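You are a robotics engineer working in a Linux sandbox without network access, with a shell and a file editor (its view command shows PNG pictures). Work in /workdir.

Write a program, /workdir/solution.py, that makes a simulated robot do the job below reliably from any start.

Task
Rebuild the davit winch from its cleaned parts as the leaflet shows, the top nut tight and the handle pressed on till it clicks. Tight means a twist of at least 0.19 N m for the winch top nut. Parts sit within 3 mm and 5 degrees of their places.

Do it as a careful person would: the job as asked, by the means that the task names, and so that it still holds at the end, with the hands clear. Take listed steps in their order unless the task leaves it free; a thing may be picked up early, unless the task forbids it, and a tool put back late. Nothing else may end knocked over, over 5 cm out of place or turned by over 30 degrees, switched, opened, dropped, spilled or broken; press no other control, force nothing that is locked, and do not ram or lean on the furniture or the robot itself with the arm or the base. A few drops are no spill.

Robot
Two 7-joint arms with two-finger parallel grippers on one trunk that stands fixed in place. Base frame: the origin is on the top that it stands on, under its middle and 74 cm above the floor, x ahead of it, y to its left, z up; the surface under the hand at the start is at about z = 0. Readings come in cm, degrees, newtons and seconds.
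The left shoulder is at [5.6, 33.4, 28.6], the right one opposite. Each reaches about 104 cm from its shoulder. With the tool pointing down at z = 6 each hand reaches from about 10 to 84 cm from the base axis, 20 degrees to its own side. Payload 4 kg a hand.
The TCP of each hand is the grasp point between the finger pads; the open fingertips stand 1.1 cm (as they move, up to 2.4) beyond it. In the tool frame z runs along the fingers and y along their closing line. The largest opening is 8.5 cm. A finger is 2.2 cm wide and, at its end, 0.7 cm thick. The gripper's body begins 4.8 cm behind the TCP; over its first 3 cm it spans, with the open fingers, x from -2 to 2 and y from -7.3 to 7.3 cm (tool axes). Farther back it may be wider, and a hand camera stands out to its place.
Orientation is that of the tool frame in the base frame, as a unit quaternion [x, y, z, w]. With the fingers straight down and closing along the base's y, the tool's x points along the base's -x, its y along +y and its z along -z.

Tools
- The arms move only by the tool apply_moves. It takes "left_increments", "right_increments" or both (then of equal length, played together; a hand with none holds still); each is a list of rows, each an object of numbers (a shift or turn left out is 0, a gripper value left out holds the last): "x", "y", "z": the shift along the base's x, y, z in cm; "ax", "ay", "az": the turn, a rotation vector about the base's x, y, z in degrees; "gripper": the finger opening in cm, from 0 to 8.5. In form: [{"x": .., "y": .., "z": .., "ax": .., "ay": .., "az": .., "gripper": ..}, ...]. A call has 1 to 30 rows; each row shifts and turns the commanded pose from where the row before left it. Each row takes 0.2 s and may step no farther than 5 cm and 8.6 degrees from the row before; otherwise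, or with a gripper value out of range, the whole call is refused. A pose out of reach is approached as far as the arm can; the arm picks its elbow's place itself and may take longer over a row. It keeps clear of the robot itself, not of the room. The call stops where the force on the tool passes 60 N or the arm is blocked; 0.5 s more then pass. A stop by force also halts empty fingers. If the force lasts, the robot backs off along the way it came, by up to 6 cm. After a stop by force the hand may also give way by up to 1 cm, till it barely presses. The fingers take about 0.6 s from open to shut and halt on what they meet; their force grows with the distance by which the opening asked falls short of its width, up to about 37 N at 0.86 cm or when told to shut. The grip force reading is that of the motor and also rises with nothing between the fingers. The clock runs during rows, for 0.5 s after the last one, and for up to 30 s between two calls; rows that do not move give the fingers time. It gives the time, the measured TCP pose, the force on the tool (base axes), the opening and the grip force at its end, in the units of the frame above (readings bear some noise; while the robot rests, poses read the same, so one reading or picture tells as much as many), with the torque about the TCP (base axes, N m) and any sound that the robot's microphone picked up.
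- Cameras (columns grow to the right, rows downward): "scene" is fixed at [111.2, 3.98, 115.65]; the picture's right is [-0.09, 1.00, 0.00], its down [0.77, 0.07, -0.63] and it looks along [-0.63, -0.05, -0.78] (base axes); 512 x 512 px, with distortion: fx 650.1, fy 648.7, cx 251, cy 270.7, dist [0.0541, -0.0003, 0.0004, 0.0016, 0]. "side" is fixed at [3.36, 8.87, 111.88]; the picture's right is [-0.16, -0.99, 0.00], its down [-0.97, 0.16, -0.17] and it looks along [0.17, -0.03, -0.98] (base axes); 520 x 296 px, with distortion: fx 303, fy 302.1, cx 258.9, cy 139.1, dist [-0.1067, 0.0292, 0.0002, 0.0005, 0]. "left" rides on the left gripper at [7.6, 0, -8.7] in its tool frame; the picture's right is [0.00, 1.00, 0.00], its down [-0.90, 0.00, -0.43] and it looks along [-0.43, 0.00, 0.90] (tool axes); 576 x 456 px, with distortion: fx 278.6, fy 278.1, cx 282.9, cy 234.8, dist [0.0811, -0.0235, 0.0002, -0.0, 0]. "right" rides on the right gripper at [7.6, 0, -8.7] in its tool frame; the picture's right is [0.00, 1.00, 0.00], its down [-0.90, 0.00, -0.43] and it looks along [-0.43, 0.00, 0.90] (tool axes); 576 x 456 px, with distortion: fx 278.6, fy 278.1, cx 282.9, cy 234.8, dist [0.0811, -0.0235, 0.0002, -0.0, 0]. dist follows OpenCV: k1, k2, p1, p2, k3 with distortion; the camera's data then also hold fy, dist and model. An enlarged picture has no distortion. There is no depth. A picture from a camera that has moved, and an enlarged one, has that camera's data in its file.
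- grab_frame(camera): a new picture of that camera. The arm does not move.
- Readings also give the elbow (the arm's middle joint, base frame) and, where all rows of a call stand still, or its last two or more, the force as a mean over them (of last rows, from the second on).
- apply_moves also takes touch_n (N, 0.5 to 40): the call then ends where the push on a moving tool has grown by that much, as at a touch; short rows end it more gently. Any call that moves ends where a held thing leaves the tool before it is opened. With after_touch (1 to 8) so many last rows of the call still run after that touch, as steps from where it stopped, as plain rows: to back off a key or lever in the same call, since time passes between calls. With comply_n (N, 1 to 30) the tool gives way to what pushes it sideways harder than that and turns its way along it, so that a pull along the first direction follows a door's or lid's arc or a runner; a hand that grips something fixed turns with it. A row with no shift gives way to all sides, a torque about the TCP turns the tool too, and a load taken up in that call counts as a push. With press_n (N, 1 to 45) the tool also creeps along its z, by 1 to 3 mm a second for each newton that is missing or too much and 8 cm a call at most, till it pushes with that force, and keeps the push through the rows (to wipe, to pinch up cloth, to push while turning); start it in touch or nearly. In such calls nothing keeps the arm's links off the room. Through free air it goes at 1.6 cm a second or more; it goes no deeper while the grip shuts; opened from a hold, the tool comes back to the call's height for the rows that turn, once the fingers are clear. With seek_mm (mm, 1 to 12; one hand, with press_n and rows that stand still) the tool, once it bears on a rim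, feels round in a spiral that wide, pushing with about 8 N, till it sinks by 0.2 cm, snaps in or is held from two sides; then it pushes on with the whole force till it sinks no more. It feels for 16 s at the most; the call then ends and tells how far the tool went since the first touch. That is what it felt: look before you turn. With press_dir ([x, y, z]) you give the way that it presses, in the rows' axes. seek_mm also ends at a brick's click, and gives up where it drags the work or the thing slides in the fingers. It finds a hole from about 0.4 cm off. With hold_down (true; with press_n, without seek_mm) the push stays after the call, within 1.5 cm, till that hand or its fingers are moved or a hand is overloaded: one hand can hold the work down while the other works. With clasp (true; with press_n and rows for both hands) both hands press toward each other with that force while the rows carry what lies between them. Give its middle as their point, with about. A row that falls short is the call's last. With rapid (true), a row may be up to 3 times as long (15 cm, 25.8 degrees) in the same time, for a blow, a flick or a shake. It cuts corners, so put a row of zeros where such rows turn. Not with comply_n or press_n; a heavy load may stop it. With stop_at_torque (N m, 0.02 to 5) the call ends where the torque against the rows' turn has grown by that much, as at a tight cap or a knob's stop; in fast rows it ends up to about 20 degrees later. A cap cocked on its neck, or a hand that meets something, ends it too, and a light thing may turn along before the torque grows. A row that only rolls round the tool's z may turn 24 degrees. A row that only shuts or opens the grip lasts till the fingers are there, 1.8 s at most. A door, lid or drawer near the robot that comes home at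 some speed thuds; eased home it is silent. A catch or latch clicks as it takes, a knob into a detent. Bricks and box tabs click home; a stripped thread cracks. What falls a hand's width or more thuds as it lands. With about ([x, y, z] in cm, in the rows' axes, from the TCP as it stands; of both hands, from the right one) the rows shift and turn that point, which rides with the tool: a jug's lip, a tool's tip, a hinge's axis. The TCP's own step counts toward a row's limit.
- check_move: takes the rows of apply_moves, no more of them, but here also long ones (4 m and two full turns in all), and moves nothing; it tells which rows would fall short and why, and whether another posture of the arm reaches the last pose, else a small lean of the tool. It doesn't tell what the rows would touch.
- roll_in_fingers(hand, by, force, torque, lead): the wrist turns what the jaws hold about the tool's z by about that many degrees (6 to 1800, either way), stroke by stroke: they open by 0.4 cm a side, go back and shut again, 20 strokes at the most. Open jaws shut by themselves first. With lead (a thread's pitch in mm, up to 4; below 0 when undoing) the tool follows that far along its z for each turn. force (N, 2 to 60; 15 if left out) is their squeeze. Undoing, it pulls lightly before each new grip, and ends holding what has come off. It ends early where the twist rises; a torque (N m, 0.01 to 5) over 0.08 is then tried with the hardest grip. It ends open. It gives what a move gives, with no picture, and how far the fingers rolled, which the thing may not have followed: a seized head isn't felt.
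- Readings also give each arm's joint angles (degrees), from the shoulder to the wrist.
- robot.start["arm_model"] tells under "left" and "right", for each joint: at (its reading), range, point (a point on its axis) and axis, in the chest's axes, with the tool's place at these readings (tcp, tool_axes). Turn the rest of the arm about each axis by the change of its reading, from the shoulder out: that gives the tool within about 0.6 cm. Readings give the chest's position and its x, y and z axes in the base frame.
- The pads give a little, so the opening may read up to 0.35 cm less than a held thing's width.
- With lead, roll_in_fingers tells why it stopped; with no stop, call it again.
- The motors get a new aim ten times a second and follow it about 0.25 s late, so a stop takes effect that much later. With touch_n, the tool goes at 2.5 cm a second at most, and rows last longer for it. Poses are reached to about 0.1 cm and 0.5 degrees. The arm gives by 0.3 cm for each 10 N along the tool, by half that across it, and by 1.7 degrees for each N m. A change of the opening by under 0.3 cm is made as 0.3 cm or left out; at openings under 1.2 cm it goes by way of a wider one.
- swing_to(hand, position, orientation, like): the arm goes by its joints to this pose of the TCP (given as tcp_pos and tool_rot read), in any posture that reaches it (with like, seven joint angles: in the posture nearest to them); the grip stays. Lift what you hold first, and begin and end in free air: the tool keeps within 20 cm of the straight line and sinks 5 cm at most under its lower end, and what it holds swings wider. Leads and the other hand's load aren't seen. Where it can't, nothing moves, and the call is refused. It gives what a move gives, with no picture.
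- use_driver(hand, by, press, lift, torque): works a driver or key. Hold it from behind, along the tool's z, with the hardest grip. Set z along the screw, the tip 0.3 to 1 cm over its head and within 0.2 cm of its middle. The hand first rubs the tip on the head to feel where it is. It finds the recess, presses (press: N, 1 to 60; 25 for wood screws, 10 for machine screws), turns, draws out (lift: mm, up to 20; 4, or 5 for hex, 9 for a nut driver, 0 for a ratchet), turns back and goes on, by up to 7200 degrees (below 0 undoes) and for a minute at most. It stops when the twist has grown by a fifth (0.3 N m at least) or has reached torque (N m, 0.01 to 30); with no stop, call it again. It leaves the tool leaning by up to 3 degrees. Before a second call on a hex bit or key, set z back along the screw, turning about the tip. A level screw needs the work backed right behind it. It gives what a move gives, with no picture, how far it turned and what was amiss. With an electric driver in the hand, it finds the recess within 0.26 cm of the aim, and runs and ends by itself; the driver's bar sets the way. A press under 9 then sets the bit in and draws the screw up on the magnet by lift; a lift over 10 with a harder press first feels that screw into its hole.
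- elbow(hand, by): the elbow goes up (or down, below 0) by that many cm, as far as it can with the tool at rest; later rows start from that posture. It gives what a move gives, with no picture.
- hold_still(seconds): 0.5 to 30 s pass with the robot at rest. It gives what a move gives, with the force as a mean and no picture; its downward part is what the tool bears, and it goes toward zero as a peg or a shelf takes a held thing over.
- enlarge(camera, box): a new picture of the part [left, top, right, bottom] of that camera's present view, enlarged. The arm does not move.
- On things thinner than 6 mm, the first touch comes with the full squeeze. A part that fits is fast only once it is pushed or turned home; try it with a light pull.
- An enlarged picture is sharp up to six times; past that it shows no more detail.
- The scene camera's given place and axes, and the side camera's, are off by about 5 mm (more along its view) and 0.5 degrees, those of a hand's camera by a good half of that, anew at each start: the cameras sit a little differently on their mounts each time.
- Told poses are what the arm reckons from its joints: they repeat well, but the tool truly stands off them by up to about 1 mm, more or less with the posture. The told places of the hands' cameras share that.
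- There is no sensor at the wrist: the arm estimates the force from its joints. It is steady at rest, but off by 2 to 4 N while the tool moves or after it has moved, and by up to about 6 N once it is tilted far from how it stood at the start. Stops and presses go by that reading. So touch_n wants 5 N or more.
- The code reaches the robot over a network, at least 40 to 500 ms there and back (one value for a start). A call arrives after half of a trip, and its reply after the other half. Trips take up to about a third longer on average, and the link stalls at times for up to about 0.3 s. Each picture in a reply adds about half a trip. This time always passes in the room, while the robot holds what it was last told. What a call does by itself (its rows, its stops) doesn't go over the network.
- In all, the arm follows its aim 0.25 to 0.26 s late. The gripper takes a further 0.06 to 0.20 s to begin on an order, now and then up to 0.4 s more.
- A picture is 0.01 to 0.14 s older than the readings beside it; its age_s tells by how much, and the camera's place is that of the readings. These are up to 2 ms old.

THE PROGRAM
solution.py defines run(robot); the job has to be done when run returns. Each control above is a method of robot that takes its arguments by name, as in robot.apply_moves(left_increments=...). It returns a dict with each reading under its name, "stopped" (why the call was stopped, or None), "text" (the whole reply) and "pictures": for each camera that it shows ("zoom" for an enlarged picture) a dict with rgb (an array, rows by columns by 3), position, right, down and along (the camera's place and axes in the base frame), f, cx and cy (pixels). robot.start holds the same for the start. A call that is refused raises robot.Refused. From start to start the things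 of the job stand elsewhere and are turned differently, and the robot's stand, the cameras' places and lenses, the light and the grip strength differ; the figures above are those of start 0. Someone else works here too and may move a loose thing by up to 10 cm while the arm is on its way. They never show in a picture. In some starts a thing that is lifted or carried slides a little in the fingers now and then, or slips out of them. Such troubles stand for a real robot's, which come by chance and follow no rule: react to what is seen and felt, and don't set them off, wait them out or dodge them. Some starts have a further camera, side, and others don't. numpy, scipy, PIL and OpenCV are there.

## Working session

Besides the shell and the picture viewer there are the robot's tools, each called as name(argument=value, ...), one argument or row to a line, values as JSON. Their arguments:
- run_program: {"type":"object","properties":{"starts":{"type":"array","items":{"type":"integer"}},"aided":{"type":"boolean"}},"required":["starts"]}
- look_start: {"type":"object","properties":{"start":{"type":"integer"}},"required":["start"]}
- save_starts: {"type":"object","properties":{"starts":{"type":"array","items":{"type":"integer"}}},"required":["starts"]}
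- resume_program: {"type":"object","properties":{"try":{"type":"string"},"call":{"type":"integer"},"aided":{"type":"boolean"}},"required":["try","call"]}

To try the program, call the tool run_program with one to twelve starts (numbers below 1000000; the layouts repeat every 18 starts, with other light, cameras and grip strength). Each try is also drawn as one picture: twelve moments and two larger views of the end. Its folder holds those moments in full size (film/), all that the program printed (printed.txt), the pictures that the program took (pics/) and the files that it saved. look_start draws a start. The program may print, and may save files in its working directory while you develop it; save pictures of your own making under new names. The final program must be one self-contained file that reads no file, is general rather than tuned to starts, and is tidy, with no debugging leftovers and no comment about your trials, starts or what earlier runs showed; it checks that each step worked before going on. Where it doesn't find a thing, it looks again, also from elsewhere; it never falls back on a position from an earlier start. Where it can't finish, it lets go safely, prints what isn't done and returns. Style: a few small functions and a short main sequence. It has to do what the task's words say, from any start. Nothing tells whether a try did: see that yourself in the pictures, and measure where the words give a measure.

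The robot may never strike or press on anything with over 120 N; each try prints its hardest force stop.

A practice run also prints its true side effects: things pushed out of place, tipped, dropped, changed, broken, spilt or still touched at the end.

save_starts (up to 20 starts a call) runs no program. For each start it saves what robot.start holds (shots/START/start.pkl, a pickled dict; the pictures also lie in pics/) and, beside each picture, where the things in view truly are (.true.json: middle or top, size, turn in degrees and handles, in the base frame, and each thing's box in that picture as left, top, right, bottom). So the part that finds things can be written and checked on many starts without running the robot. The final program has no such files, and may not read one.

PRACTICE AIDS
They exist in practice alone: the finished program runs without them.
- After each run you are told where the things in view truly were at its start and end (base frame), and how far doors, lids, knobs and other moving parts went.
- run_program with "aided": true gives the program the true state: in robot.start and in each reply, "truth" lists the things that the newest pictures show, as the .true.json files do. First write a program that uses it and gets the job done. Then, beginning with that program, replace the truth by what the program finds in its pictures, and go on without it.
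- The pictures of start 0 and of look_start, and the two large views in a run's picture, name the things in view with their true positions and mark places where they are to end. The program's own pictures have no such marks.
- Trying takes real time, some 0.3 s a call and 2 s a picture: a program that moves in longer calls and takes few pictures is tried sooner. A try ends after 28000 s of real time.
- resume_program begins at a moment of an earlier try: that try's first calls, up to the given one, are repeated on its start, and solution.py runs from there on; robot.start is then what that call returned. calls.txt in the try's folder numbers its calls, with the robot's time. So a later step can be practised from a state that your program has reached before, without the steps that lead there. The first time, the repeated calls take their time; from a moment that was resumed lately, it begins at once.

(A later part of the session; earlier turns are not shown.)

View /workdir/tmp/m0.png

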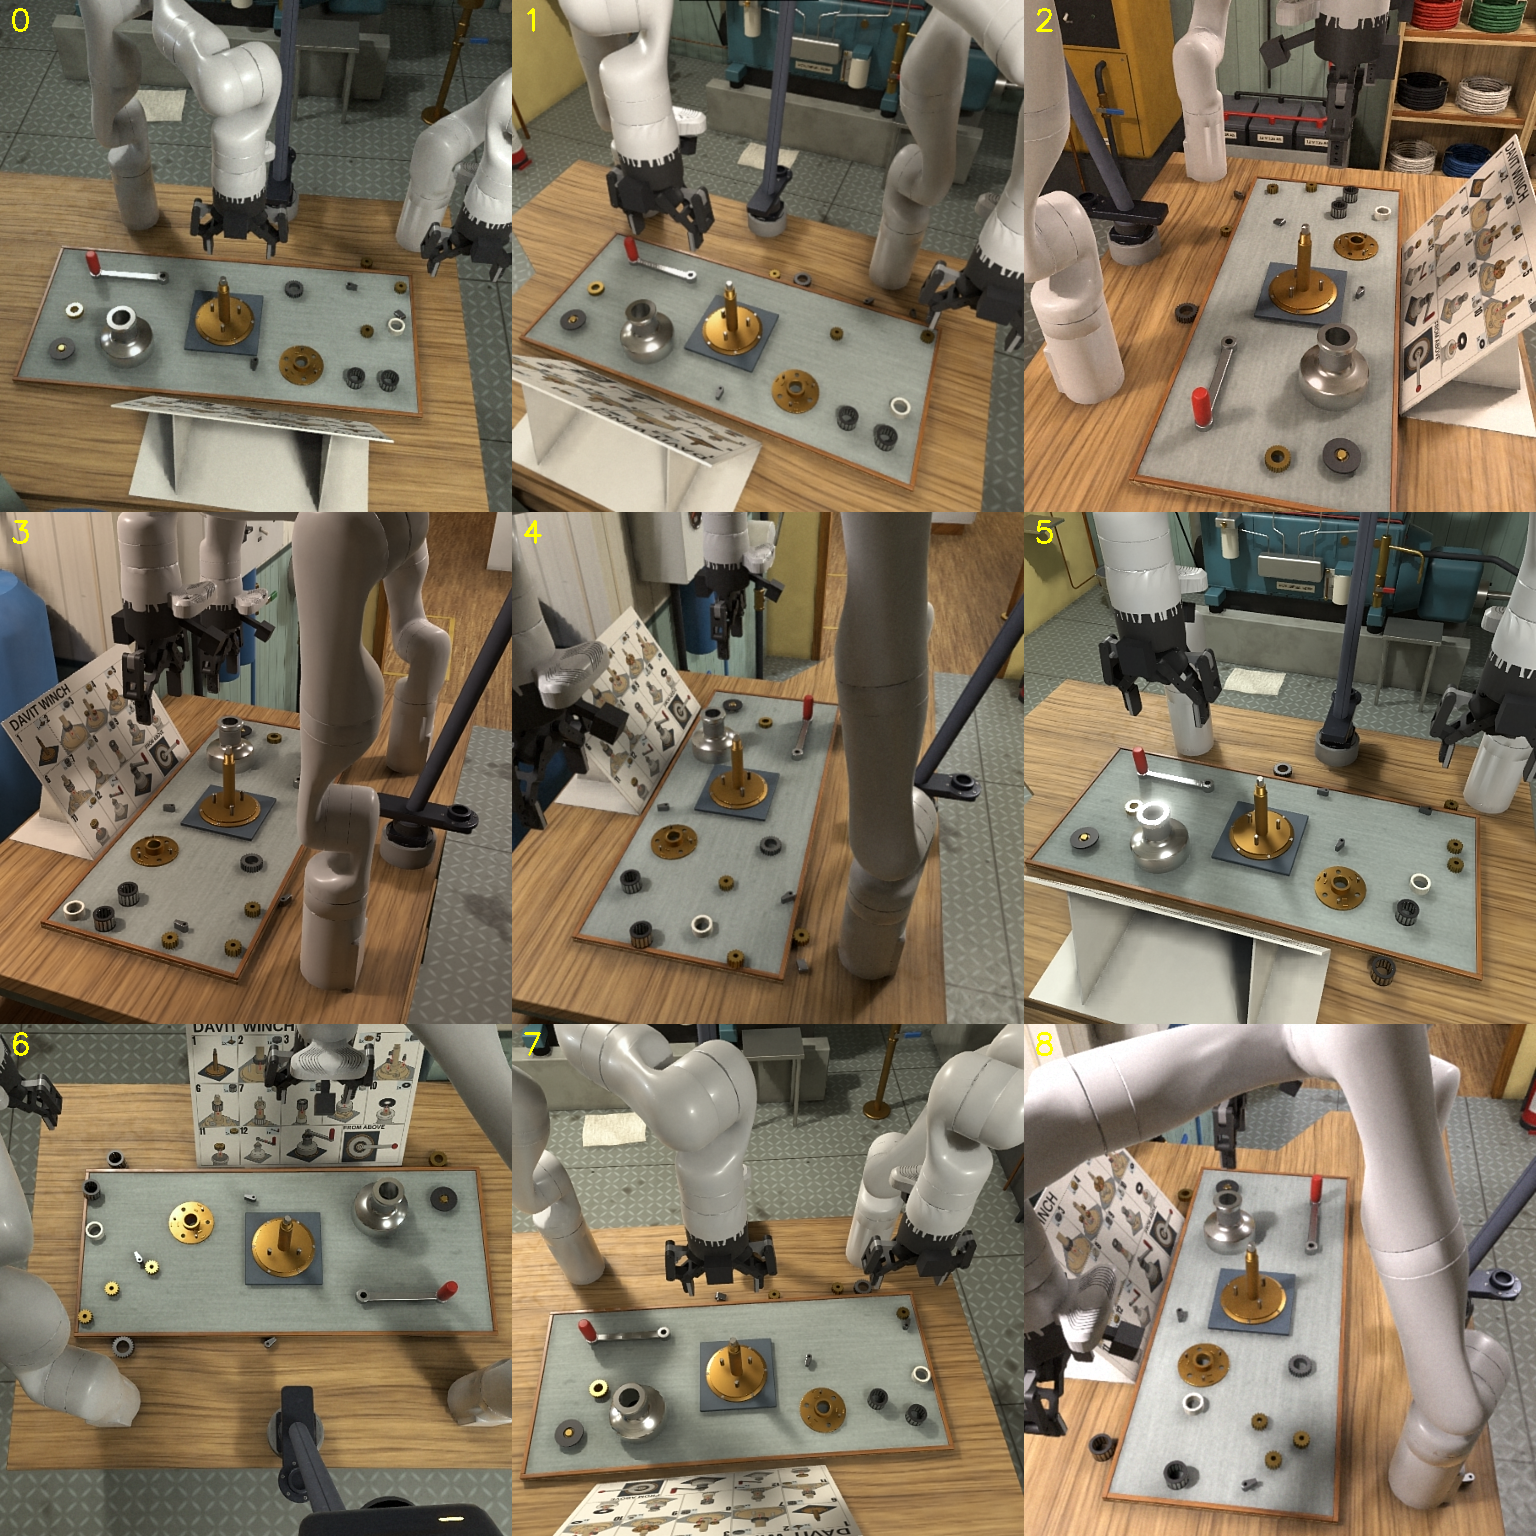

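View /workdir/tmp/m1.png

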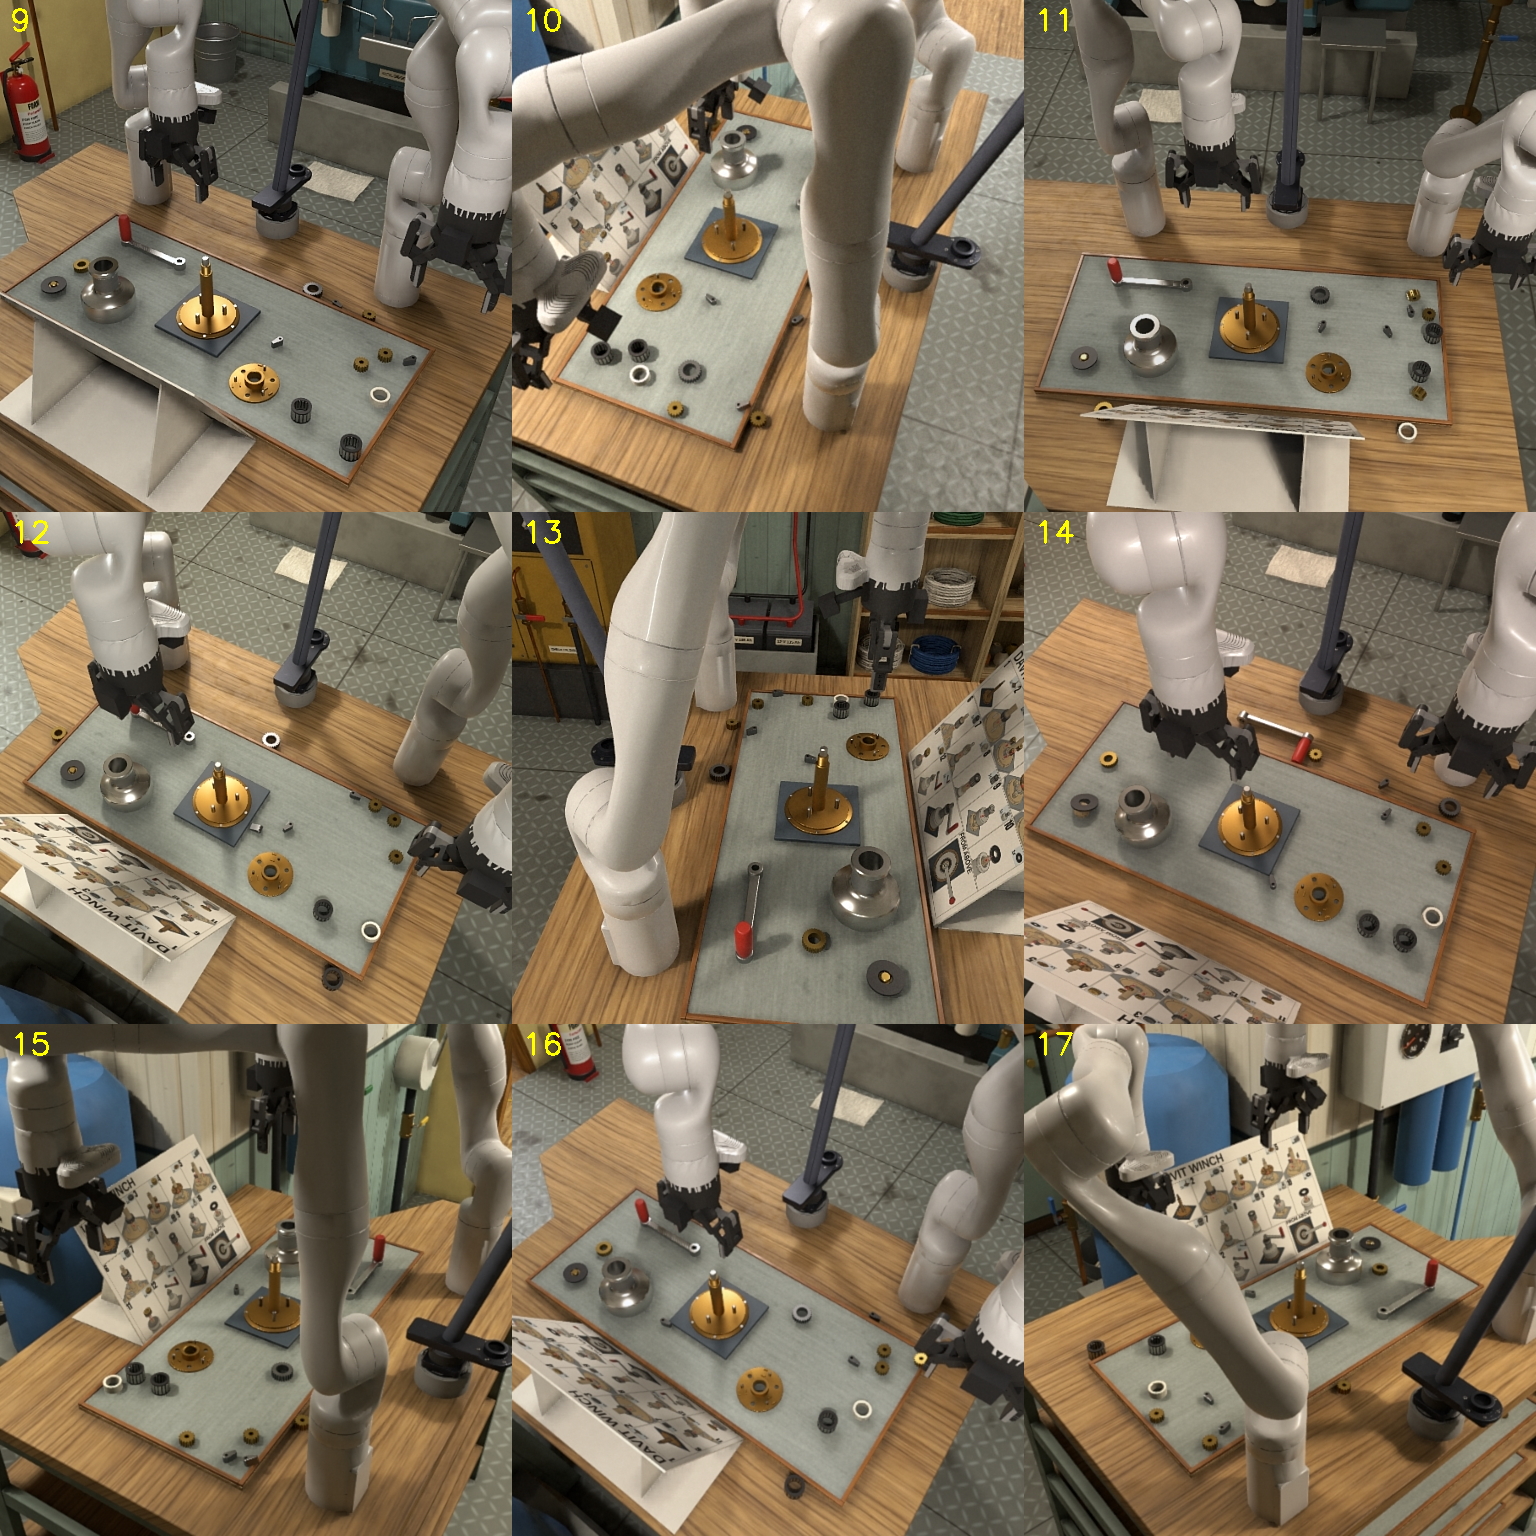

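```bash
cd /workdir; cat > tmp/tr.py <<'E'
import json,glob
def truth(s):
    T={}
    for f in glob.glob(f'shots/{s}/pics/*.true.json'):
        for t in json.load(open(f))['things']:
            T[(t['name'],tuple(t.get('centre',t.get('top'))))]=t
    return [T[k] for k in sorted(T)]
if __name__=='__main__':
  for s in range(18):
    T=truth(s)
    print(s,len(T),'; '.join(f"{t['name'].replace('winch ','').replace(' ','_')} {t['centre'][0]},{t['centre'][1]},{t['centre'][2]} y{t['yaw']:.0f}"+(f" TILT{t['tilt']}" if t['tilt'] else '') for t in T))
  print(set((t['name'],tuple(t['size'])) for s in range(18) for t in truth(s)))
E
python3 tmp/tr.py
```

```text
0 16 bearing_spacer 33.3,27.1,2.0 y-143; gear_carrier 44.1,7.9,2.2 y-78; large_gear 25.6,5.4,1.9 y-90; roller_bearing 46.5,25.1,2.5 y-15; roller_bearing 46.6,18.6,2.5 y-19; small_gear 15.6,21.4,0.7 y147; small_gear 22.8,28.5,1.9 y144; small_gear 35.0,21.1,1.9 y118; drum 43.1,-27.6,6.4 y-90; handle 25.6,-31.1,4.9 y-90; leaflet 63.8,0.1,13.3 y-92; pawl 23.6,17.9,1.9 y79; pawl 30.0,28.1,1.7 y-146 TILT90; pawl 45.1,-1.4,1.9 y-6; top_nut 36.0,-40.6,1.8 y14; top_plate 45.6,-40.6,2.3 y-90
1 16 bearing_spacer 39.8,41.6,2.0 y36; gear_carrier 43.4,22.9,2.2 y-135; large_gear 15.8,15.0,0.7 y-147; roller_bearing 45.6,33.4,2.5 y-90; roller_bearing 46.6,40.4,2.5 y-90; small_gear 16.8,8.5,0.7 y-77; small_gear 21.9,43.8,1.9 y-15; small_gear 28.2,26.5,1.9 y-136; drum 44.0,-8.4,6.4 y-163; handle 25.6,-16.1,4.9 y-90; leaflet 63.8,-0.4,13.3 y-91; pawl 16.2,40.2,0.7 y20; pawl 16.3,30.6,0.7 y140; pawl 49.4,10.0,1.9 y5; top_nut 36.4,-26.6,1.8 y140; top_plate 45.6,-25.6,2.3 y-90
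2 16 bearing_spacer 48.9,19.8,2.0 y-80; gear_carrier 44.1,7.9,2.2 y-78; large_gear 15.9,-16.4,0.7 y39; roller_bearing 39.5,18.9,2.5 y-35; roller_bearing 41.4,25.5,2.5 y155; small_gear 16.8,9.0,0.7 y-91; small_gear 23.6,25.5,1.9 y117; small_gear 32.3,27.9,1.9 y131; drum 43.1,-27.6,6.4 y-90; handle 25.6,-31.1,4.9 y-90; pawl 15.9,23.3,0.7 y147; pawl 27.4,13.1,1.7 y155 TILT90; pawl 45.8,-6.6,1.9 y-112; pedestal 35.6,-8.6,9.1 y-90; top_nut 37.1,-42.4,1.8 y-100; top_plate 45.6,-40.6,2.3 y-90
3 16 bearing_spacer 48.8,37.7,2.0 y168; gear_carrier 44.1,17.9,2.2 y-78; large_gear 25.6,15.4,1.9 y-90; roller_bearing 42.1,31.4,2.5 y16; roller_bearing 42.8,38.1,2.5 y-67; small_gear 20.9,36.2,1.9 y44; small_gear 21.1,26.9,1.9 y-164; small_gear 30.9,38.2,1.9 y-150; drum 43.1,-17.6,6.4 y-90; handle 25.6,-21.1,4.9 y-90; pawl 17.0,21.4,0.7 y-118; pawl 30.6,34.6,1.9 y-7; pawl 47.5,4.8,1.9 y15; pedestal 35.6,1.4,9.1 y-90; top_nut 37.1,-30.6,1.8 y-90; top_plate 45.6,-30.6,2.3 y-90
4 16 bearing_spacer 32.8,35.4,2.0 y9; gear_carrier 44.1,17.9,2.2 y-78; large_gear 25.6,15.4,1.9 y-90; roller_bearing 41.6,39.4,2.7 y-149 TILT9; roller_bearing 47.7,29.6,2.5 y-55; small_gear 16.7,33.0,0.7 y23; small_gear 25.9,40.0,2.2 y163 TILT14; small_gear 31.4,25.9,1.9 y14; drum 44.8,-12.1,6.4 y176; handle 25.6,-21.1,4.9 y-90; pawl 15.7,38.0,0.5 y-68 TILT90; pawl 20.2,26.6,1.9 y47; pawl 49.4,9.7,1.9 y21; pedestal 35.6,1.4,9.1 y-90; top_nut 35.6,-25.1,1.8 y119; top_plate 45.6,-30.6,2.3 y-90
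5 16 bearing_spacer 33.6,21.2,2.0 y-173; gear_carrier 37.8,8.0,2.2 y107; large_gear 10.2,-10.0,0.7 y77; roller_bearing 40.3,19.5,2.5 y-11; roller_bearing 50.9,17.0,1.3 y3; small_gear 11.2,26.0,0.7 y-37; small_gear 23.1,26.8,1.9 y-149; small_gear 27.5,27.0,1.9 y94; drum 38.7,-25.7,6.4 y-5; handle 20.6,-31.1,4.9 y-90; leaflet 58.9,-12.2,13.3 y-90; pawl 15.1,21.0,1.9 y-93; pawl 15.5,0.2,1.9 y-86; pawl 28.7,6.2,1.9 y-20; top_nut 30.5,-35.6,1.8 y-59; top_plate 40.6,-40.6,2.3 y-90
6 16 bearing_spacer 39.3,38.5,2.0 y-46; gear_carrier 41.2,19.6,2.2 y-179; large_gear 16.1,32.0,0.7 y32; roller_bearing 47.8,39.6,2.8 y140 TILT9; roller_bearing 55.0,35.3,1.3 y94; small_gear 21.8,39.2,1.9 y117; small_gear 27.3,34.5,1.9 y50; small_gear 31.6,27.0,1.9 y-80; drum 43.1,-17.6,6.4 y-90; handle 25.6,-21.1,4.9 y-90; leaflet 63.4,-2.1,13.3 y-89; pawl 16.9,4.2,0.7 y-55; pawl 33.6,29.7,1.9 y30; pawl 46.3,7.8,1.9 y78; top_nut 55.1,-30.7,0.6 y100; top_plate 45.6,-30.6,2.3 y-90
7 16 bearing_spacer 38.4,38.4,2.0 y-137; gear_carrier 44.1,17.9,2.2 y-78; large_gear 16.1,30.7,0.7 y65; roller_bearing 43.0,28.7,2.5 y-27; roller_bearing 46.6,35.4,2.5 y-90; small_gear 15.8,25.0,0.7 y-151; small_gear 16.8,10.5,0.7 y5; small_gear 23.9,37.9,1.9 y-124; drum 43.1,-17.6,6.4 y-90; handle 25.6,-21.1,4.9 y-90; pawl 16.1,-1.6,0.5 y78 TILT90; pawl 26.6,38.1,1.9 y148; pawl 33.7,16.2,1.9 y-20; pedestal 35.6,1.4,9.1 y-90; top_nut 37.0,-26.1,1.8 y31; top_plate 45.6,-30.6,2.3 y-90
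8 16 bearing_spacer 42.5,24.9,2.0 y-171; gear_carrier 42.4,16.6,2.2 y83; large_gear 25.6,15.4,1.9 y-90; roller_bearing 42.6,37.4,2.5 y-125; roller_bearing 55.4,33.6,1.3 y-53; small_gear 24.3,29.4,1.9 y-108; small_gear 28.4,33.2,1.9 y-67; small_gear 31.3,26.9,1.9 y121; drum 42.7,-15.8,6.4 y85; handle 25.6,-21.1,4.9 y-90; pawl -1.0,32.5,0.7 y21 TILT180; pawl 31.5,37.4,1.9 y-152; pawl 48.7,6.5,1.9 y102; pedestal 35.6,1.4,9.1 y-90; top_nut 54.9,-28.9,0.6 y-143; top_plate 45.6,-30.6,2.3 y-90
9 16 bearing_spacer 35.1,43.0,2.0 y14; gear_carrier 44.1,22.9,2.2 y-78; large_gear 15.9,18.7,0.7 y-124; roller_bearing 45.6,33.4,2.5 y-90; roller_bearing 47.6,43.8,2.5 y57; small_gear 16.3,31.8,0.7 y-92; small_gear 25.3,39.4,1.9 y89; small_gear 29.9,36.8,1.9 y-166; drum 43.1,-12.6,6.4 y-90; handle 25.6,-16.1,4.9 y-90; pawl 17.0,25.1,0.7 y69; pawl 24.1,43.7,1.9 y-36; pawl 33.7,21.2,1.9 y-20; pedestal 35.6,6.4,9.1 y-90; top_nut 37.6,-25.6,1.8 y159; top_plate 45.6,-25.6,2.3 y-90
10 16 bearing_spacer 38.6,40.4,2.0 y-90; gear_carrier 44.1,22.9,2.2 y-78; large_gear 30.8,36.5,1.9 y112; roller_bearing 41.0,36.3,2.5 y141; roller_bearing 46.9,39.1,2.5 y86; small_gear 16.2,8.7,0.7 y39; small_gear 16.4,40.0,0.7 y154; small_gear 30.0,43.8,1.9 y23; drum 43.1,-12.6,6.4 y-90; handle 25.6,-16.1,4.9 y-90; pawl 16.7,19.0,0.7 y-125; pawl 19.5,39.2,2.2 y-147 TILT15; pawl 33.7,21.2,1.9 y-20; pedestal 35.6,6.4,9.1 y-90; top_nut 55.0,-27.2,0.6 y-4; top_plate 45.6,-25.6,2.3 y-90
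11 16 bearing_spacer 54.6,26.6,0.8 y56; gear_carrier 43.5,11.5,2.2 y-78; large_gear 25.0,9.0,1.9 y-90; roller_bearing 33.1,32.4,2.5 y101; roller_bearing 42.3,29.4,2.5 y-141; small_gear 23.7,28.9,2.4 y102 TILT90; small_gear 28.0,31.9,1.9 y72; small_gear 47.0,28.9,2.4 y55 TILT90; drum 42.5,-24.0,6.4 y-90; handle 25.0,-27.5,4.9 y-90; pawl 27.5,28.1,1.9 y-162; pawl 33.0,23.3,1.9 y30; pawl 33.1,9.8,1.9 y-20; pedestal 35.0,-5.0,9.1 y-90; top_nut 55.3,-30.8,0.6 y51; top_plate 45.0,-37.0,2.3 y-90
12 16 bearing_spacer 44.7,39.2,2.2 y-15 TILT8; gear_carrier 44.1,17.9,2.2 y-78; large_gear 16.1,2.3,0.7 y-32; roller_bearing 45.7,30.0,2.5 y-114; roller_bearing 55.4,36.8,1.3 y-44; small_gear 20.1,29.5,1.9 y0; small_gear 21.3,34.2,1.9 y177; small_gear 28.6,37.6,1.9 y-171; drum 43.1,-17.6,6.4 y-90; handle 25.6,-21.1,4.9 y-90; leaflet 63.8,-4.7,13.3 y-91; pawl 20.0,24.9,1.9 y90; pawl 33.7,16.2,1.9 y-20; pawl 37.1,10.7,1.7 y-82 TILT90; top_nut 39.1,-40.7,0.6 y76; top_plate 45.6,-30.6,2.3 y-90
13 16 bearing_spacer 35.0,32.5,2.0 y8; gear_carrier 40.5,17.1,2.2 y-87; large_gear 10.6,6.7,0.7 y122; roller_bearing 35.0,28.5,2.5 y153; roller_bearing 42.0,33.8,2.5 y1; small_gear 10.9,23.1,0.7 y-80; small_gear 16.0,29.9,1.9 y129; small_gear 27.3,32.3,1.9 y115; drum 38.1,-22.6,6.4 y-90; handle 20.6,-26.1,4.9 y-90; pawl 15.8,19.5,1.9 y-145; pawl 20.2,34.7,1.9 y10; pawl 28.7,11.2,1.9 y-20; pedestal 30.6,-3.6,9.1 y-90; top_nut 30.6,-30.5,1.8 y75; top_plate 40.6,-35.6,2.3 y-90
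14 16 bearing_spacer 39.9,36.7,2.0 y-54; gear_carrier 44.3,17.2,2.2 y-113; large_gear 16.3,34.1,0.7 y20; roller_bearing 45.8,33.5,2.5 y-4; roller_bearing 46.0,27.0,2.5 y-90; small_gear 15.6,5.1,0.7 y-133; small_gear 23.7,30.6,1.9 y-87; small_gear 29.9,36.1,1.9 y125; drum 44.4,-19.0,6.4 y-90; handle 15.8,-5.5,1.3 y91 TILT90; pawl 16.3,20.5,0.7 y-31; pawl 23.5,23.1,1.9 y159; pawl 45.4,8.5,1.9 y-146; pedestal 37.0,0.0,9.1 y-90; top_nut 34.9,-33.6,1.8 y-86; top_plate 45.6,-32.0,2.5 y-90 TILT25
15 16 bearing_spacer 50.4,34.8,2.0 y-91; gear_carrier 43.2,20.4,2.2 y31; large_gear 25.6,15.4,1.9 y-90; roller_bearing 42.7,30.5,2.5 y-67; roller_bearing 48.4,30.7,2.5 y5; small_gear 16.7,23.9,0.7 y160; small_gear 22.1,32.2,1.9 y8; small_gear 31.0,38.4,1.9 y-117; drum 43.1,-17.6,6.4 y-90; handle 25.6,-21.1,4.9 y-90; pawl 19.2,36.9,2.2 y-148 TILT18; pawl 22.8,37.8,1.9 y-118; pawl 47.2,-2.3,1.9 y-59; pedestal 35.6,1.4,9.1 y-90; top_nut 34.7,-40.7,0.6 y-7; top_plate 45.6,-30.6,2.3 y-90
16 16 bearing_spacer 36.7,35.9,2.0 y-164; gear_carrier 44.1,17.9,2.2 y-78; large_gear 25.6,15.4,1.9 y-90; roller_bearing 42.4,31.9,2.5 y17; roller_bearing 55.1,33.2,1.3 y46; small_gear 21.2,40.2,2.2 y85 TILT16; small_gear 23.3,33.4,1.9 y-130; small_gear 26.9,34.8,1.9 y86; drum 43.1,-17.6,6.4 y-90; handle 25.6,-21.1,4.9 y-90; pawl 16.8,27.9,0.7 y93; pawl 28.8,29.6,1.9 y84; pawl 43.6,-6.3,1.9 y96; pedestal 35.6,1.4,9.1 y-90; top_nut 37.1,-30.6,1.8 y-90; top_plate 45.6,-30.6,2.3 y-90
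17 16 bearing_spacer 37.5,35.3,2.0 y-91; gear_carrier 44.1,17.9,2.2 y-78; large_gear 25.6,15.4,1.9 y-90; roller_bearing 47.7,28.8,2.5 y178; roller_bearing 55.4,38.3,1.3 y-156; small_gear 16.2,7.2,0.7 y146; small_gear 20.9,35.3,1.9 y-168; small_gear 32.2,38.9,1.9 y90; drum 43.1,-17.6,6.4 y-90; handle 25.6,-21.1,4.9 y-90; leaflet 63.6,-6.7,13.3 y-89; pawl 22.0,31.3,1.9 y-85; pawl 29.6,29.2,1.9 y178; pawl 49.2,3.6,1.9 y33; top_nut 37.1,-25.0,1.8 y-29; top_plate 45.6,-30.6,2.3 y-90
{('winch handle', (17.6, 2.6, 7.4)), ('bearing spacer', (3.4, 3.4, 1.6)), ('winch leaflet', (42.0, 19.3, 26.5)), ('winch pedestal', (15.0, 15.0, 15.8)), ('winch top nut', (3.4, 3.4, 1.2)), ('winch drum', (10.6, 10.6, 10.4)), ('large winch gear', (3.9, 3.9, 1.4)), ('winch pawl', (2.4, 1.2, 1.4)), ('winch top plate', (5.2, 5.2, 0.4)), ('gear carrier', (9.0, 9.0, 1.9)), ('roller bearing', (3.5, 3.5, 2.6)), ('small winch gear', (2.5, 2.5, 1.4))}
```

```bash
cd /workdir; cat > solution.py <<'E'
import numpy as np
from scipy.spatial.transform import Rotation as R

def goto(robot, hand, st, pos, rot):
    p=np.array(st[hand+'_tcp_pos']); r=R.from_quat(st[hand+'_tool_rot'])
    d=np.array(pos)-p; rv=np.degrees((rot*r.inv()).as_rotvec())
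    n=int(max(np.linalg.norm(d)/3.5,np.linalg.norm(rv)/7,1))+1
    rows=[dict(x=d[0]/n,y=d[1]/n,z=d[2]/n,ax=rv[0]/n,ay=rv[1]/n,az=rv[2]/n)]*n
    return robot.apply_moves(**{hand+'_increments':rows})

def run(robot):
    st=robot.start
    down=R.from_quat([0,1,0,0])
    st=goto(robot,'right',st,[52,0,32],R.from_euler('y',-25,degrees=True)*down)
    print(st['text'])
    print(st.keys(), st['pictures'].keys())
    for r in range(2):
        for c in range(3):
            z=robot.enlarge(camera='right',box=[70+c*140,r*160+10,70+c*140+160,r*160+190])
    print(z['text']); print({k:(v if k!='rgb' else v.shape) for k,v in z['pictures']['zoom'].items()})
E
```

```text
(no output)
```

run_program(
  starts=[0],
)

```text
start 0: the program ran to its end; ended at 3 s after 7 calls; force stops 0; side effects: none; picture: runs/002_start0/film.png
truly, at the start (base frame, cm): large winch gear middle [25.6, 5.4, 1.9], turned -90.0 degrees; small winch gear middle [35.0, 21.1, 1.9], turned 118.0 degrees; small winch gear middle [15.6, 21.4, 0.7], turned 147.0 degrees; small winch gear middle [22.8, 28.5, 1.9], turned 144.0 degrees; gear carrier middle [44.1, 7.9, 2.2], turned -78.0 degrees; winch pawl middle [45.1, -1.4, 1.9], turned -6.0 degrees; winch pawl middle [30.0, 28.1, 1.7], turned -146.0 degrees; winch pawl middle [23.6, 17.9, 1.9], turned 79.0 degrees; roller bearing middle [46.6, 18.6, 2.5], turned -19.0 degrees; bearing spacer middle [33.3, 27.1, 2.0], turned -143.0 degrees; roller bearing middle [46.5, 25.1, 2.5], turned -15.0 degrees; winch drum middle [43.1, -27.6, 6.4], turned -90.0 degrees; winch top plate middle [45.6, -40.6, 2.3], turned -90.0 degrees; winch top nut middle [36.0, -40.6, 1.8], turned 14.0 degrees; winch handle middle [25.6, -31.1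, 4.9], turned -90.0 degrees; winch leaflet middle [63.8, 0.1, 13.3], turned -92.0 degrees
truly, at the end (base frame, cm): large winch gear middle [25.6, 5.4, 1.9], turned -90.0 degrees; small winch gear middle [35.0, 21.1, 1.9], turned 118.0 degrees; small winch gear middle [15.6, 21.4, 0.7], turned 147.0 degrees; small winch gear middle [22.8, 28.5, 1.9], turned 144.0 degrees; gear carrier middle [44.1, 7.9, 2.2], turned -78.0 degrees; winch pawl middle [45.1, -1.4, 1.9], turned -6.0 degrees; winch pawl middle [30.0, 28.1, 1.7], turned -146.0 degrees; winch pawl middle [23.6, 17.9, 1.9], turned 79.0 degrees; roller bearing middle [46.6, 18.6, 2.5], turned -19.0 degrees; bearing spacer middle [33.3, 27.1, 2.0], turned -143.0 degrees; roller bearing middle [46.5, 25.1, 2.5], turned -15.0 degrees; winch drum middle [43.1, -27.6, 6.4], turned -90.0 degrees; winch top plate middle [45.6, -40.6, 2.3], turned -90.0 degrees; winch top nut middle [36.0, -40.6, 1.8], turned 14.0 degrees; winch handle middle [25.6, -31.1, 4.9], turned -90.0 degrees; winch leaflet middle [63.8, 0.1, 13.3], turned -92.0 degrees
t: 1.6
left_tcp_pos: [44.64, 31.06, 35.83]
left_tool_rot: [0.0, 1.0, -0.001, 0.001]
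left_contact_force: [0.1, -0.6, -0.3]
left_torque: [0.06, -0.01, -0.01]
left_opening: 8.52
left_grasp_force: 0.2
left_joint angles: [-48.4, 30.6, -85.1, 84.3, 30.5, 92.3, 145.5]
left_elbow: [19.0, 49.32, 65.09]
right_tcp_pos: [52.0, 0.04, 32.0]
right_tool_rot: [0.0, 0.976, 0.001, 0.216]
right_contact_force: [-2.1, 0.8, -0.3]
right_torque: [-0.15, -0.2, -0.09]
right_opening: 8.52
right_grasp_force: 0.1
right_joint angles: [40.1, 22.8, -7.1, 81.0, 23.7, 60.5, 124.8]
right_elbow: [18.72, -23.0, 67.41]
right joints allow a turn about the tool's z of: [360.0, -60.0]
chest position: [0.01, -0.0, 28.57]
chest axes: [[1.0, 0.0, 0.0], [0.0, 1.0, 0.0], [0.0, 0.0, 1.0]]
dict_keys(['stopped', 'text', 't', 'left_tcp_pos', 'left_tool_rot', 'left_contact_force', 'left_torque', 'left_opening', 'left_grasp_force', 'left_joint angles', 'left_elbow', 'right_tcp_pos', 'right_tool_rot', 'right_contact_force', 'right_torque', 'right_opening', 'right_grasp_force', 'right_joint angles', 'right_elbow', "right joints allow a turn about the tool's z of", 'chest position', 'chest axes', 'pictures']) dict_keys([])
2.56 times; it has an f, cx and cy of its own
{'position': array([4.154e+01, 3.000e-02, 3.662e+01]), 'right': array([-7.0e-04,  1.0e+00,  1.2e-03]), 'down': array([ 6.359e-01, -5.000e-04,  7.717e-01]), 'along': array([ 0.7717,  0.0013, -0.6359]), 'f': 712.2, 'cx': -75.1, 'cy': 164.4, 'age_s': 0.041, 'rgb': (454, 576, 3)}
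```

```bash
cd /workdir; ls -R runs/002_start0; cat runs/002_start0/calls.txt; python3 -c "
from PIL import Image
import glob
fs=sorted(glob.glob('runs/002_start0/pics/*zoom*.png'))
ims=[Image.open(f).rotate(180) for f in fs][::-1]
W=Image.new('RGB',(576*3,456*2))
for i,im in enumerate(ims): W.paste(im,((i%3)*576,(i//3)*456))
W.save('tmp/a.png')
"
```

```text
runs/002_start0:
calls.txt
film
film.png
pics
printed.txt
solution.py

runs/002_start0/film:
00_0s.png
01_0s.png
02_0s.png
03_0s.png
04_0s.png
05_0s.png
06_3s.png
07_3s.png
08_3s.png
09_3s.png
10_3s.png
11_3s.png

runs/002_start0/pics:
000_left.json
000_left.png
000_right.json
000_right.png
000_scene.json
000_scene.png
000_side.json
000_side.png
002_zoom.json
002_zoom.png
003_zoom.json
003_zoom.png
004_zoom.json
004_zoom.png
005_zoom.json
005_zoom.png
006_zoom.json
006_zoom.png
007_zoom.json
007_zoom.png
1 1.6 s apply_moves
2 1.8 s enlarge
3 2.2 s enlarge
4 2.5 s enlarge
5 2.7 s enlarge
6 3.0 s enlarge
7 3.3 s enlarge
```

View /workdir/tmp/a.png

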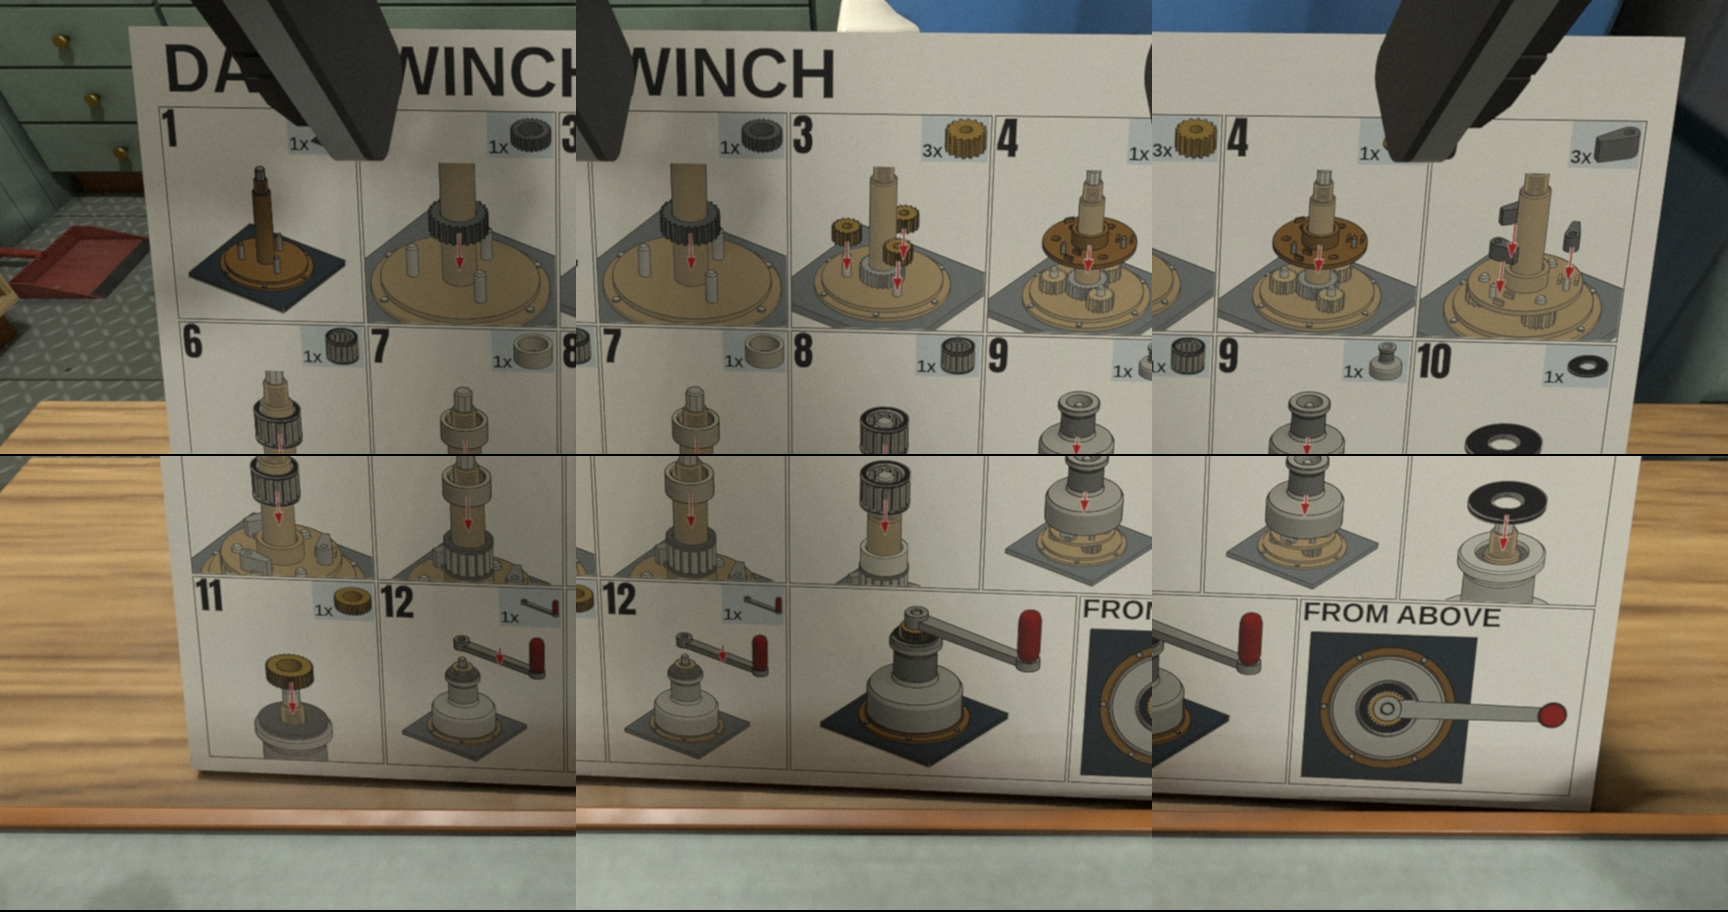

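```bash
cd /workdir; cat > solution.py <<'E'
import numpy as np, cv2
from scipy.spatial.transform import Rotation as R

def goto(robot, hand, st, pos, rot):
    p=np.array(st[hand+'_tcp_pos']); r=R.from_quat(st[hand+'_tool_rot'])
    d=np.array(pos)-p; rv=np.degrees((rot*r.inv()).as_rotvec())
    n=int(max(np.linalg.norm(d)/3.5,np.linalg.norm(rv)/7,1))+1
    rows=[dict(x=d[0]/n,y=d[1]/n,z=d[2]/n,ax=rv[0]/n,ay=rv[1]/n,az=rv[2]/n)]*n
    return robot.apply_moves(**{hand+'_increments':rows})

def proj(pic,P):
    v=np.array(P,float)-pic['position']
    return pic['cx']+pic['f']*(v@pic['right'])/(v@pic['along']), pic['cy']+pic['f']*(v@pic['down'])/(v@pic['along'])

def zoom(robot,hand,pic,P,w):
    u,v=proj(pic,P)
    print(u,v)
    return robot.enlarge(camera=hand,box=[u-w/2,v-w*456/576/2,u+w/2,v+w*456/576/2])

def run(robot):
    st=robot.start
    down=R.from_quat([0,1,0,0])
    st=goto(robot,'right',st,[52,0,32],R.from_euler('y',-25,degrees=True)*down)
    pic=robot.grab_frame(camera='right')['pictures']['right']
    for u,v in [(352,268),(285,268),(215,268),(148,268), (290,60),(205,60),(362,60),(150,150)]:
        pass
    for u,v in [(345,265),(281,265),(212,265),(140,265), (275,95),(190,95),(340,95),(385,175)]:
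        robot.enlarge(camera='right',box=[u-48,v-38,u+48,v+38])
    st=goto(robot,'right',st,[36,-8.6,26],down)
    pic=robot.grab_frame(camera='right')['pictures']['right']
    zoom(robot,'right',pic,[35.6,-8.6,2],200)
    st=goto(robot,'right',st,[36,-8.6,26],down)
    st=goto(robot,'left',st,[42,8,14],down)
    pic=robot.grab_frame(camera='left')['pictures']['left']
    zoom(robot,'left',pic,[44.1,7.9,2],170)
    zoom(robot,'left',pic,[45.1,-1.4,2],96)
    zoom(robot,'left',pic,[46.6,18.6,2],96)
    print(st['text'])
E
```

```text
(no output)
```

run_program(
  starts=[0],
)

```text
start 0: the program ran to its end; ended at 12 s after 19 calls; force stops 0; side effects: none; picture: runs/003_start0/film.png
truly, at the start (base frame, cm): large winch gear middle [25.6, 5.4, 1.9], turned -90.0 degrees; small winch gear middle [35.0, 21.1, 1.9], turned 118.0 degrees; small winch gear middle [15.6, 21.4, 0.7], turned 147.0 degrees; small winch gear middle [22.8, 28.5, 1.9], turned 144.0 degrees; gear carrier middle [44.1, 7.9, 2.2], turned -78.0 degrees; winch pawl middle [45.1, -1.4, 1.9], turned -6.0 degrees; winch pawl middle [30.0, 28.1, 1.7], turned -146.0 degrees; winch pawl middle [23.6, 17.9, 1.9], turned 79.0 degrees; roller bearing middle [46.6, 18.6, 2.5], turned -19.0 degrees; bearing spacer middle [33.3, 27.1, 2.0], turned -143.0 degrees; roller bearing middle [46.5, 25.1, 2.5], turned -15.0 degrees; winch drum middle [43.1, -27.6, 6.4], turned -90.0 degrees; winch top plate middle [45.6, -40.6, 2.3], turned -90.0 degrees; winch top nut middle [36.0, -40.6, 1.8], turned 14.0 degrees; winch handle middle [25.6, -31.1, 4.9], turned -90.0 degrees; winch leaflet middle [63.8, 0.1, 13.3], turned -92.0 degrees
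truly, at the end (base frame, cm): large winch gear middle [25.6, 5.4, 1.9], turned -90.0 degrees; small winch gear middle [35.0, 21.1, 1.9], turned 118.0 degrees; small winch gear middle [15.6, 21.4, 0.7], turned 147.0 degrees; small winch gear middle [22.8, 28.5, 1.9], turned 144.0 degrees; gear carrier middle [44.1, 7.9, 2.2], turned -78.0 degrees; winch pawl middle [45.1, -1.4, 1.9], turned -6.0 degrees; winch pawl middle [30.0, 28.1, 1.7], turned -146.0 degrees; winch pawl middle [23.6, 17.9, 1.9], turned 79.0 degrees; roller bearing middle [46.6, 18.6, 2.5], turned -19.0 degrees; bearing spacer middle [33.3, 27.1, 2.0], turned -143.0 degrees; roller bearing middle [46.5, 25.1, 2.5], turned -15.0 degrees; winch drum middle [43.1, -27.6, 6.4], turned -90.0 degrees; winch top plate middle [45.6, -40.6, 2.3], turned -90.0 degrees; winch top nut middle [36.0, -40.6, 1.8], turned 14.0 degrees; winch handle middle [25.6, -31.1, 4.9], turned -90.0 degrees; winch pedestal middle [35.6, -8.6, 9.1], turned -90.0 degrees
283.5515859897678 169.75527964335714
281.23642515431527 233.5404361882673
169.9911245389396 244.13989039843653
405.93041850662945 260.1352787600624
t: 10.6
left_tcp_pos: [42.02, 7.98, 13.98]
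left_tool_rot: [-0.001, 1.0, 0.0, 0.0]
left_contact_force: [0.2, -2.2, -0.7]
left_torque: [0.29, 0.04, 0.3]
left_opening: 8.52
left_grasp_force: 0.0
left_joint angles: [-2.3, 44.0, -61.1, 101.0, 43.5, 62.2, 105.9]
left_elbow: [34.8, 35.0, 59.2]
right_tcp_pos: [36.05, -8.6, 25.89]
right_tool_rot: [-0.001, 1.0, -0.001, -0.004]
right_contact_force: [-0.4, -0.5, -0.2]
right_torque: [0.16, -0.03, -0.06]
right_opening: 8.52
right_grasp_force: 0.0
right_joint angles: [28.0, 14.6, -13.6, 99.4, 3.5, 66.9, 137.4]
right_elbow: [15.52, -28.62, 69.3]
left joints allow a turn about the tool's z of: [90.0, -360.0]
chest position: [0.01, -0.0, 28.57]
chest axes: [[1.0, -0.0001, 0.0], [0.0001, 1.0, 0.0], [0.0, 0.0, 1.0]]
```

```bash
cd /workdir; cat > tmp/grid.py <<'E'
import sys,glob
from PIL import Image, ImageDraw
# usage: grid.py out cols rot scale files...
out,cols,rot,sc=sys.argv[1],int(sys.argv[2]),int(sys.argv[3]),float(sys.argv[4]); fs=sys.argv[5:]
ims=[Image.open(f).convert('RGB').rotate(rot,expand=True) for f in fs]
ims=[i.resize((int(i.width*sc),int(i.height*sc)),Image.LANCZOS) for i in ims]
w=max(i.width for i in ims);h=max(i.height for i in ims)
W=Image.new('RGB',(w*cols,h*((len(ims)+cols-1)//cols)))
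for i,im in enumerate(ims):
    ImageDraw.Draw(im).text((3,3),fs[i].split('/')[-1][:-4],fill=(255,255,0))
    W.paste(im,((i%cols)*w,(i//cols)*h))
W.save(out)
E
cd runs/003_start0/pics; ls *.png; python3 ../../../tmp/grid.py /workdir/tmp/a.png 3 180 1 003_z*.png 004_z*.png 005_z*.png 006_z*.png 007_z*.png 008_z*.png;  python3 ../../../tmp/grid.py /workdir/tmp/b.png 3 180 1 012_r*.png 013_z*.png 016_l*.png 017_z*.png 018_z*.png 019_z*.png
```

```text
000_left.png
000_right.png
000_scene.png
000_side.png
002_right.png
003_zoom.png
004_zoom.png
005_zoom.png
006_zoom.png
007_zoom.png
008_zoom.png
009_zoom.png
010_zoom.png
013_right.png
014_zoom.png
017_left.png
018_zoom.png
019_zoom.png
021_zoom.pngTraceback (most recent call last):
  File "/workdir/runs/003_start0/pics/../../../tmp/grid.py", line 5, in <module>
    ims=[Image.open(f).convert('RGB').rotate(rot,expand=True) for f in fs]
         ~~~~~~~~~~^^^
    fp = builtins.open(filename, "rb")
FileNotFoundError: [Errno 2] No such file or directory: '012_r*.png'
```

View /workdir/tmp/a.png

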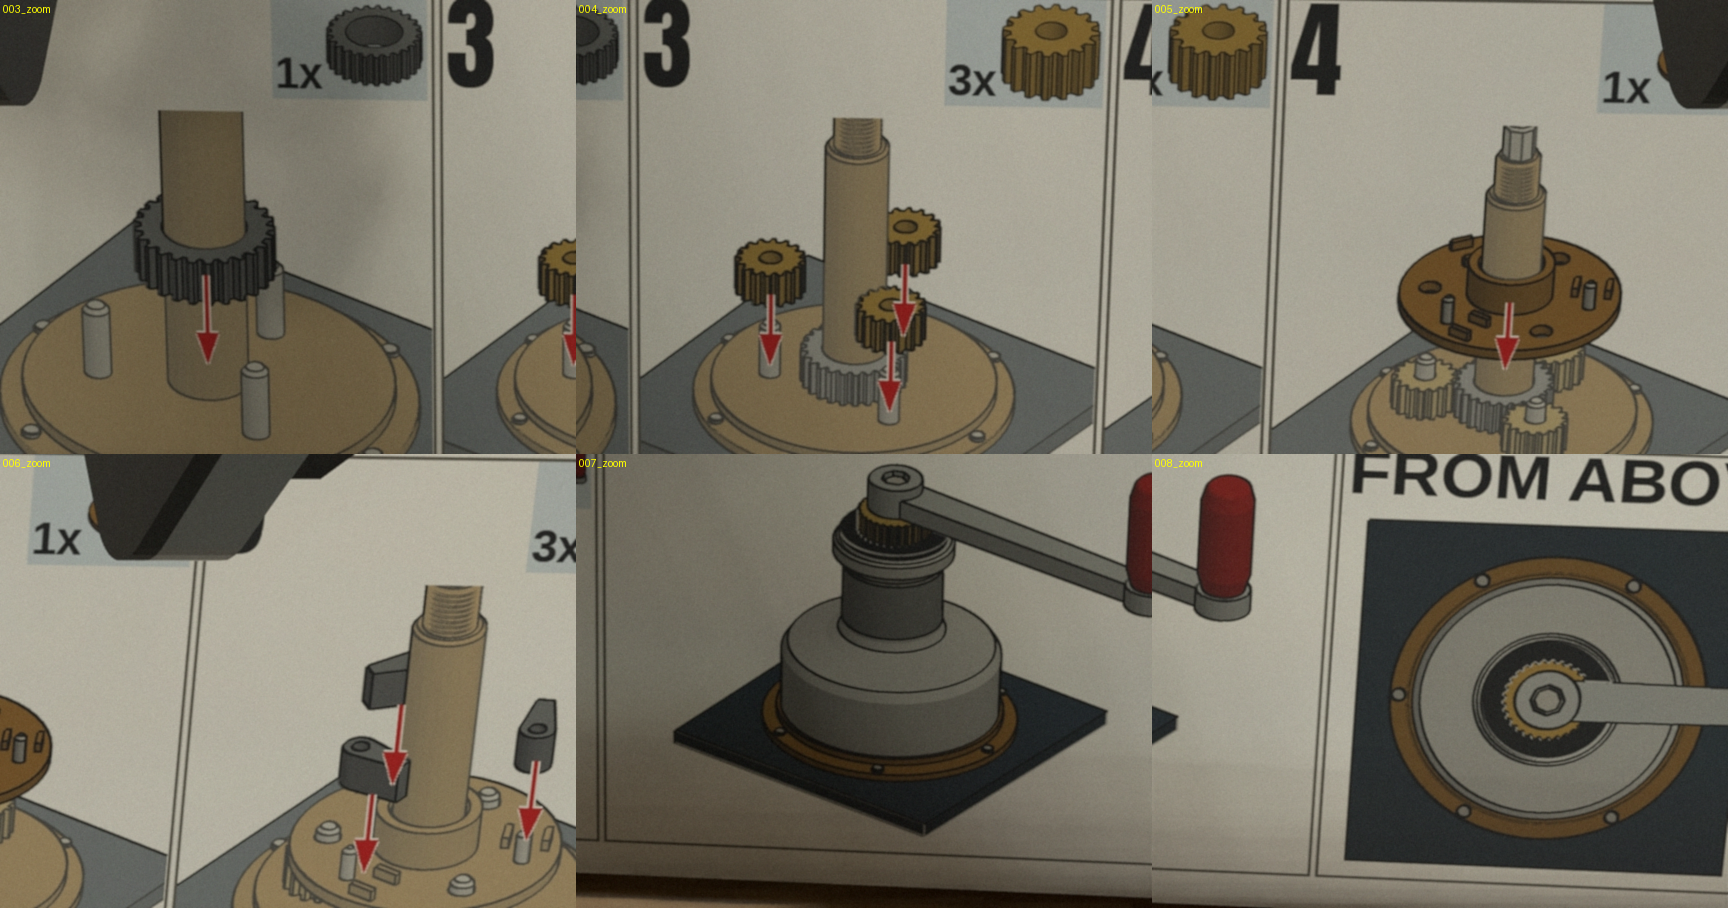

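View /workdir/tmp/b.png

```text
The path /workdir/tmp/b.png does not exist. Please provide a valid path.
```

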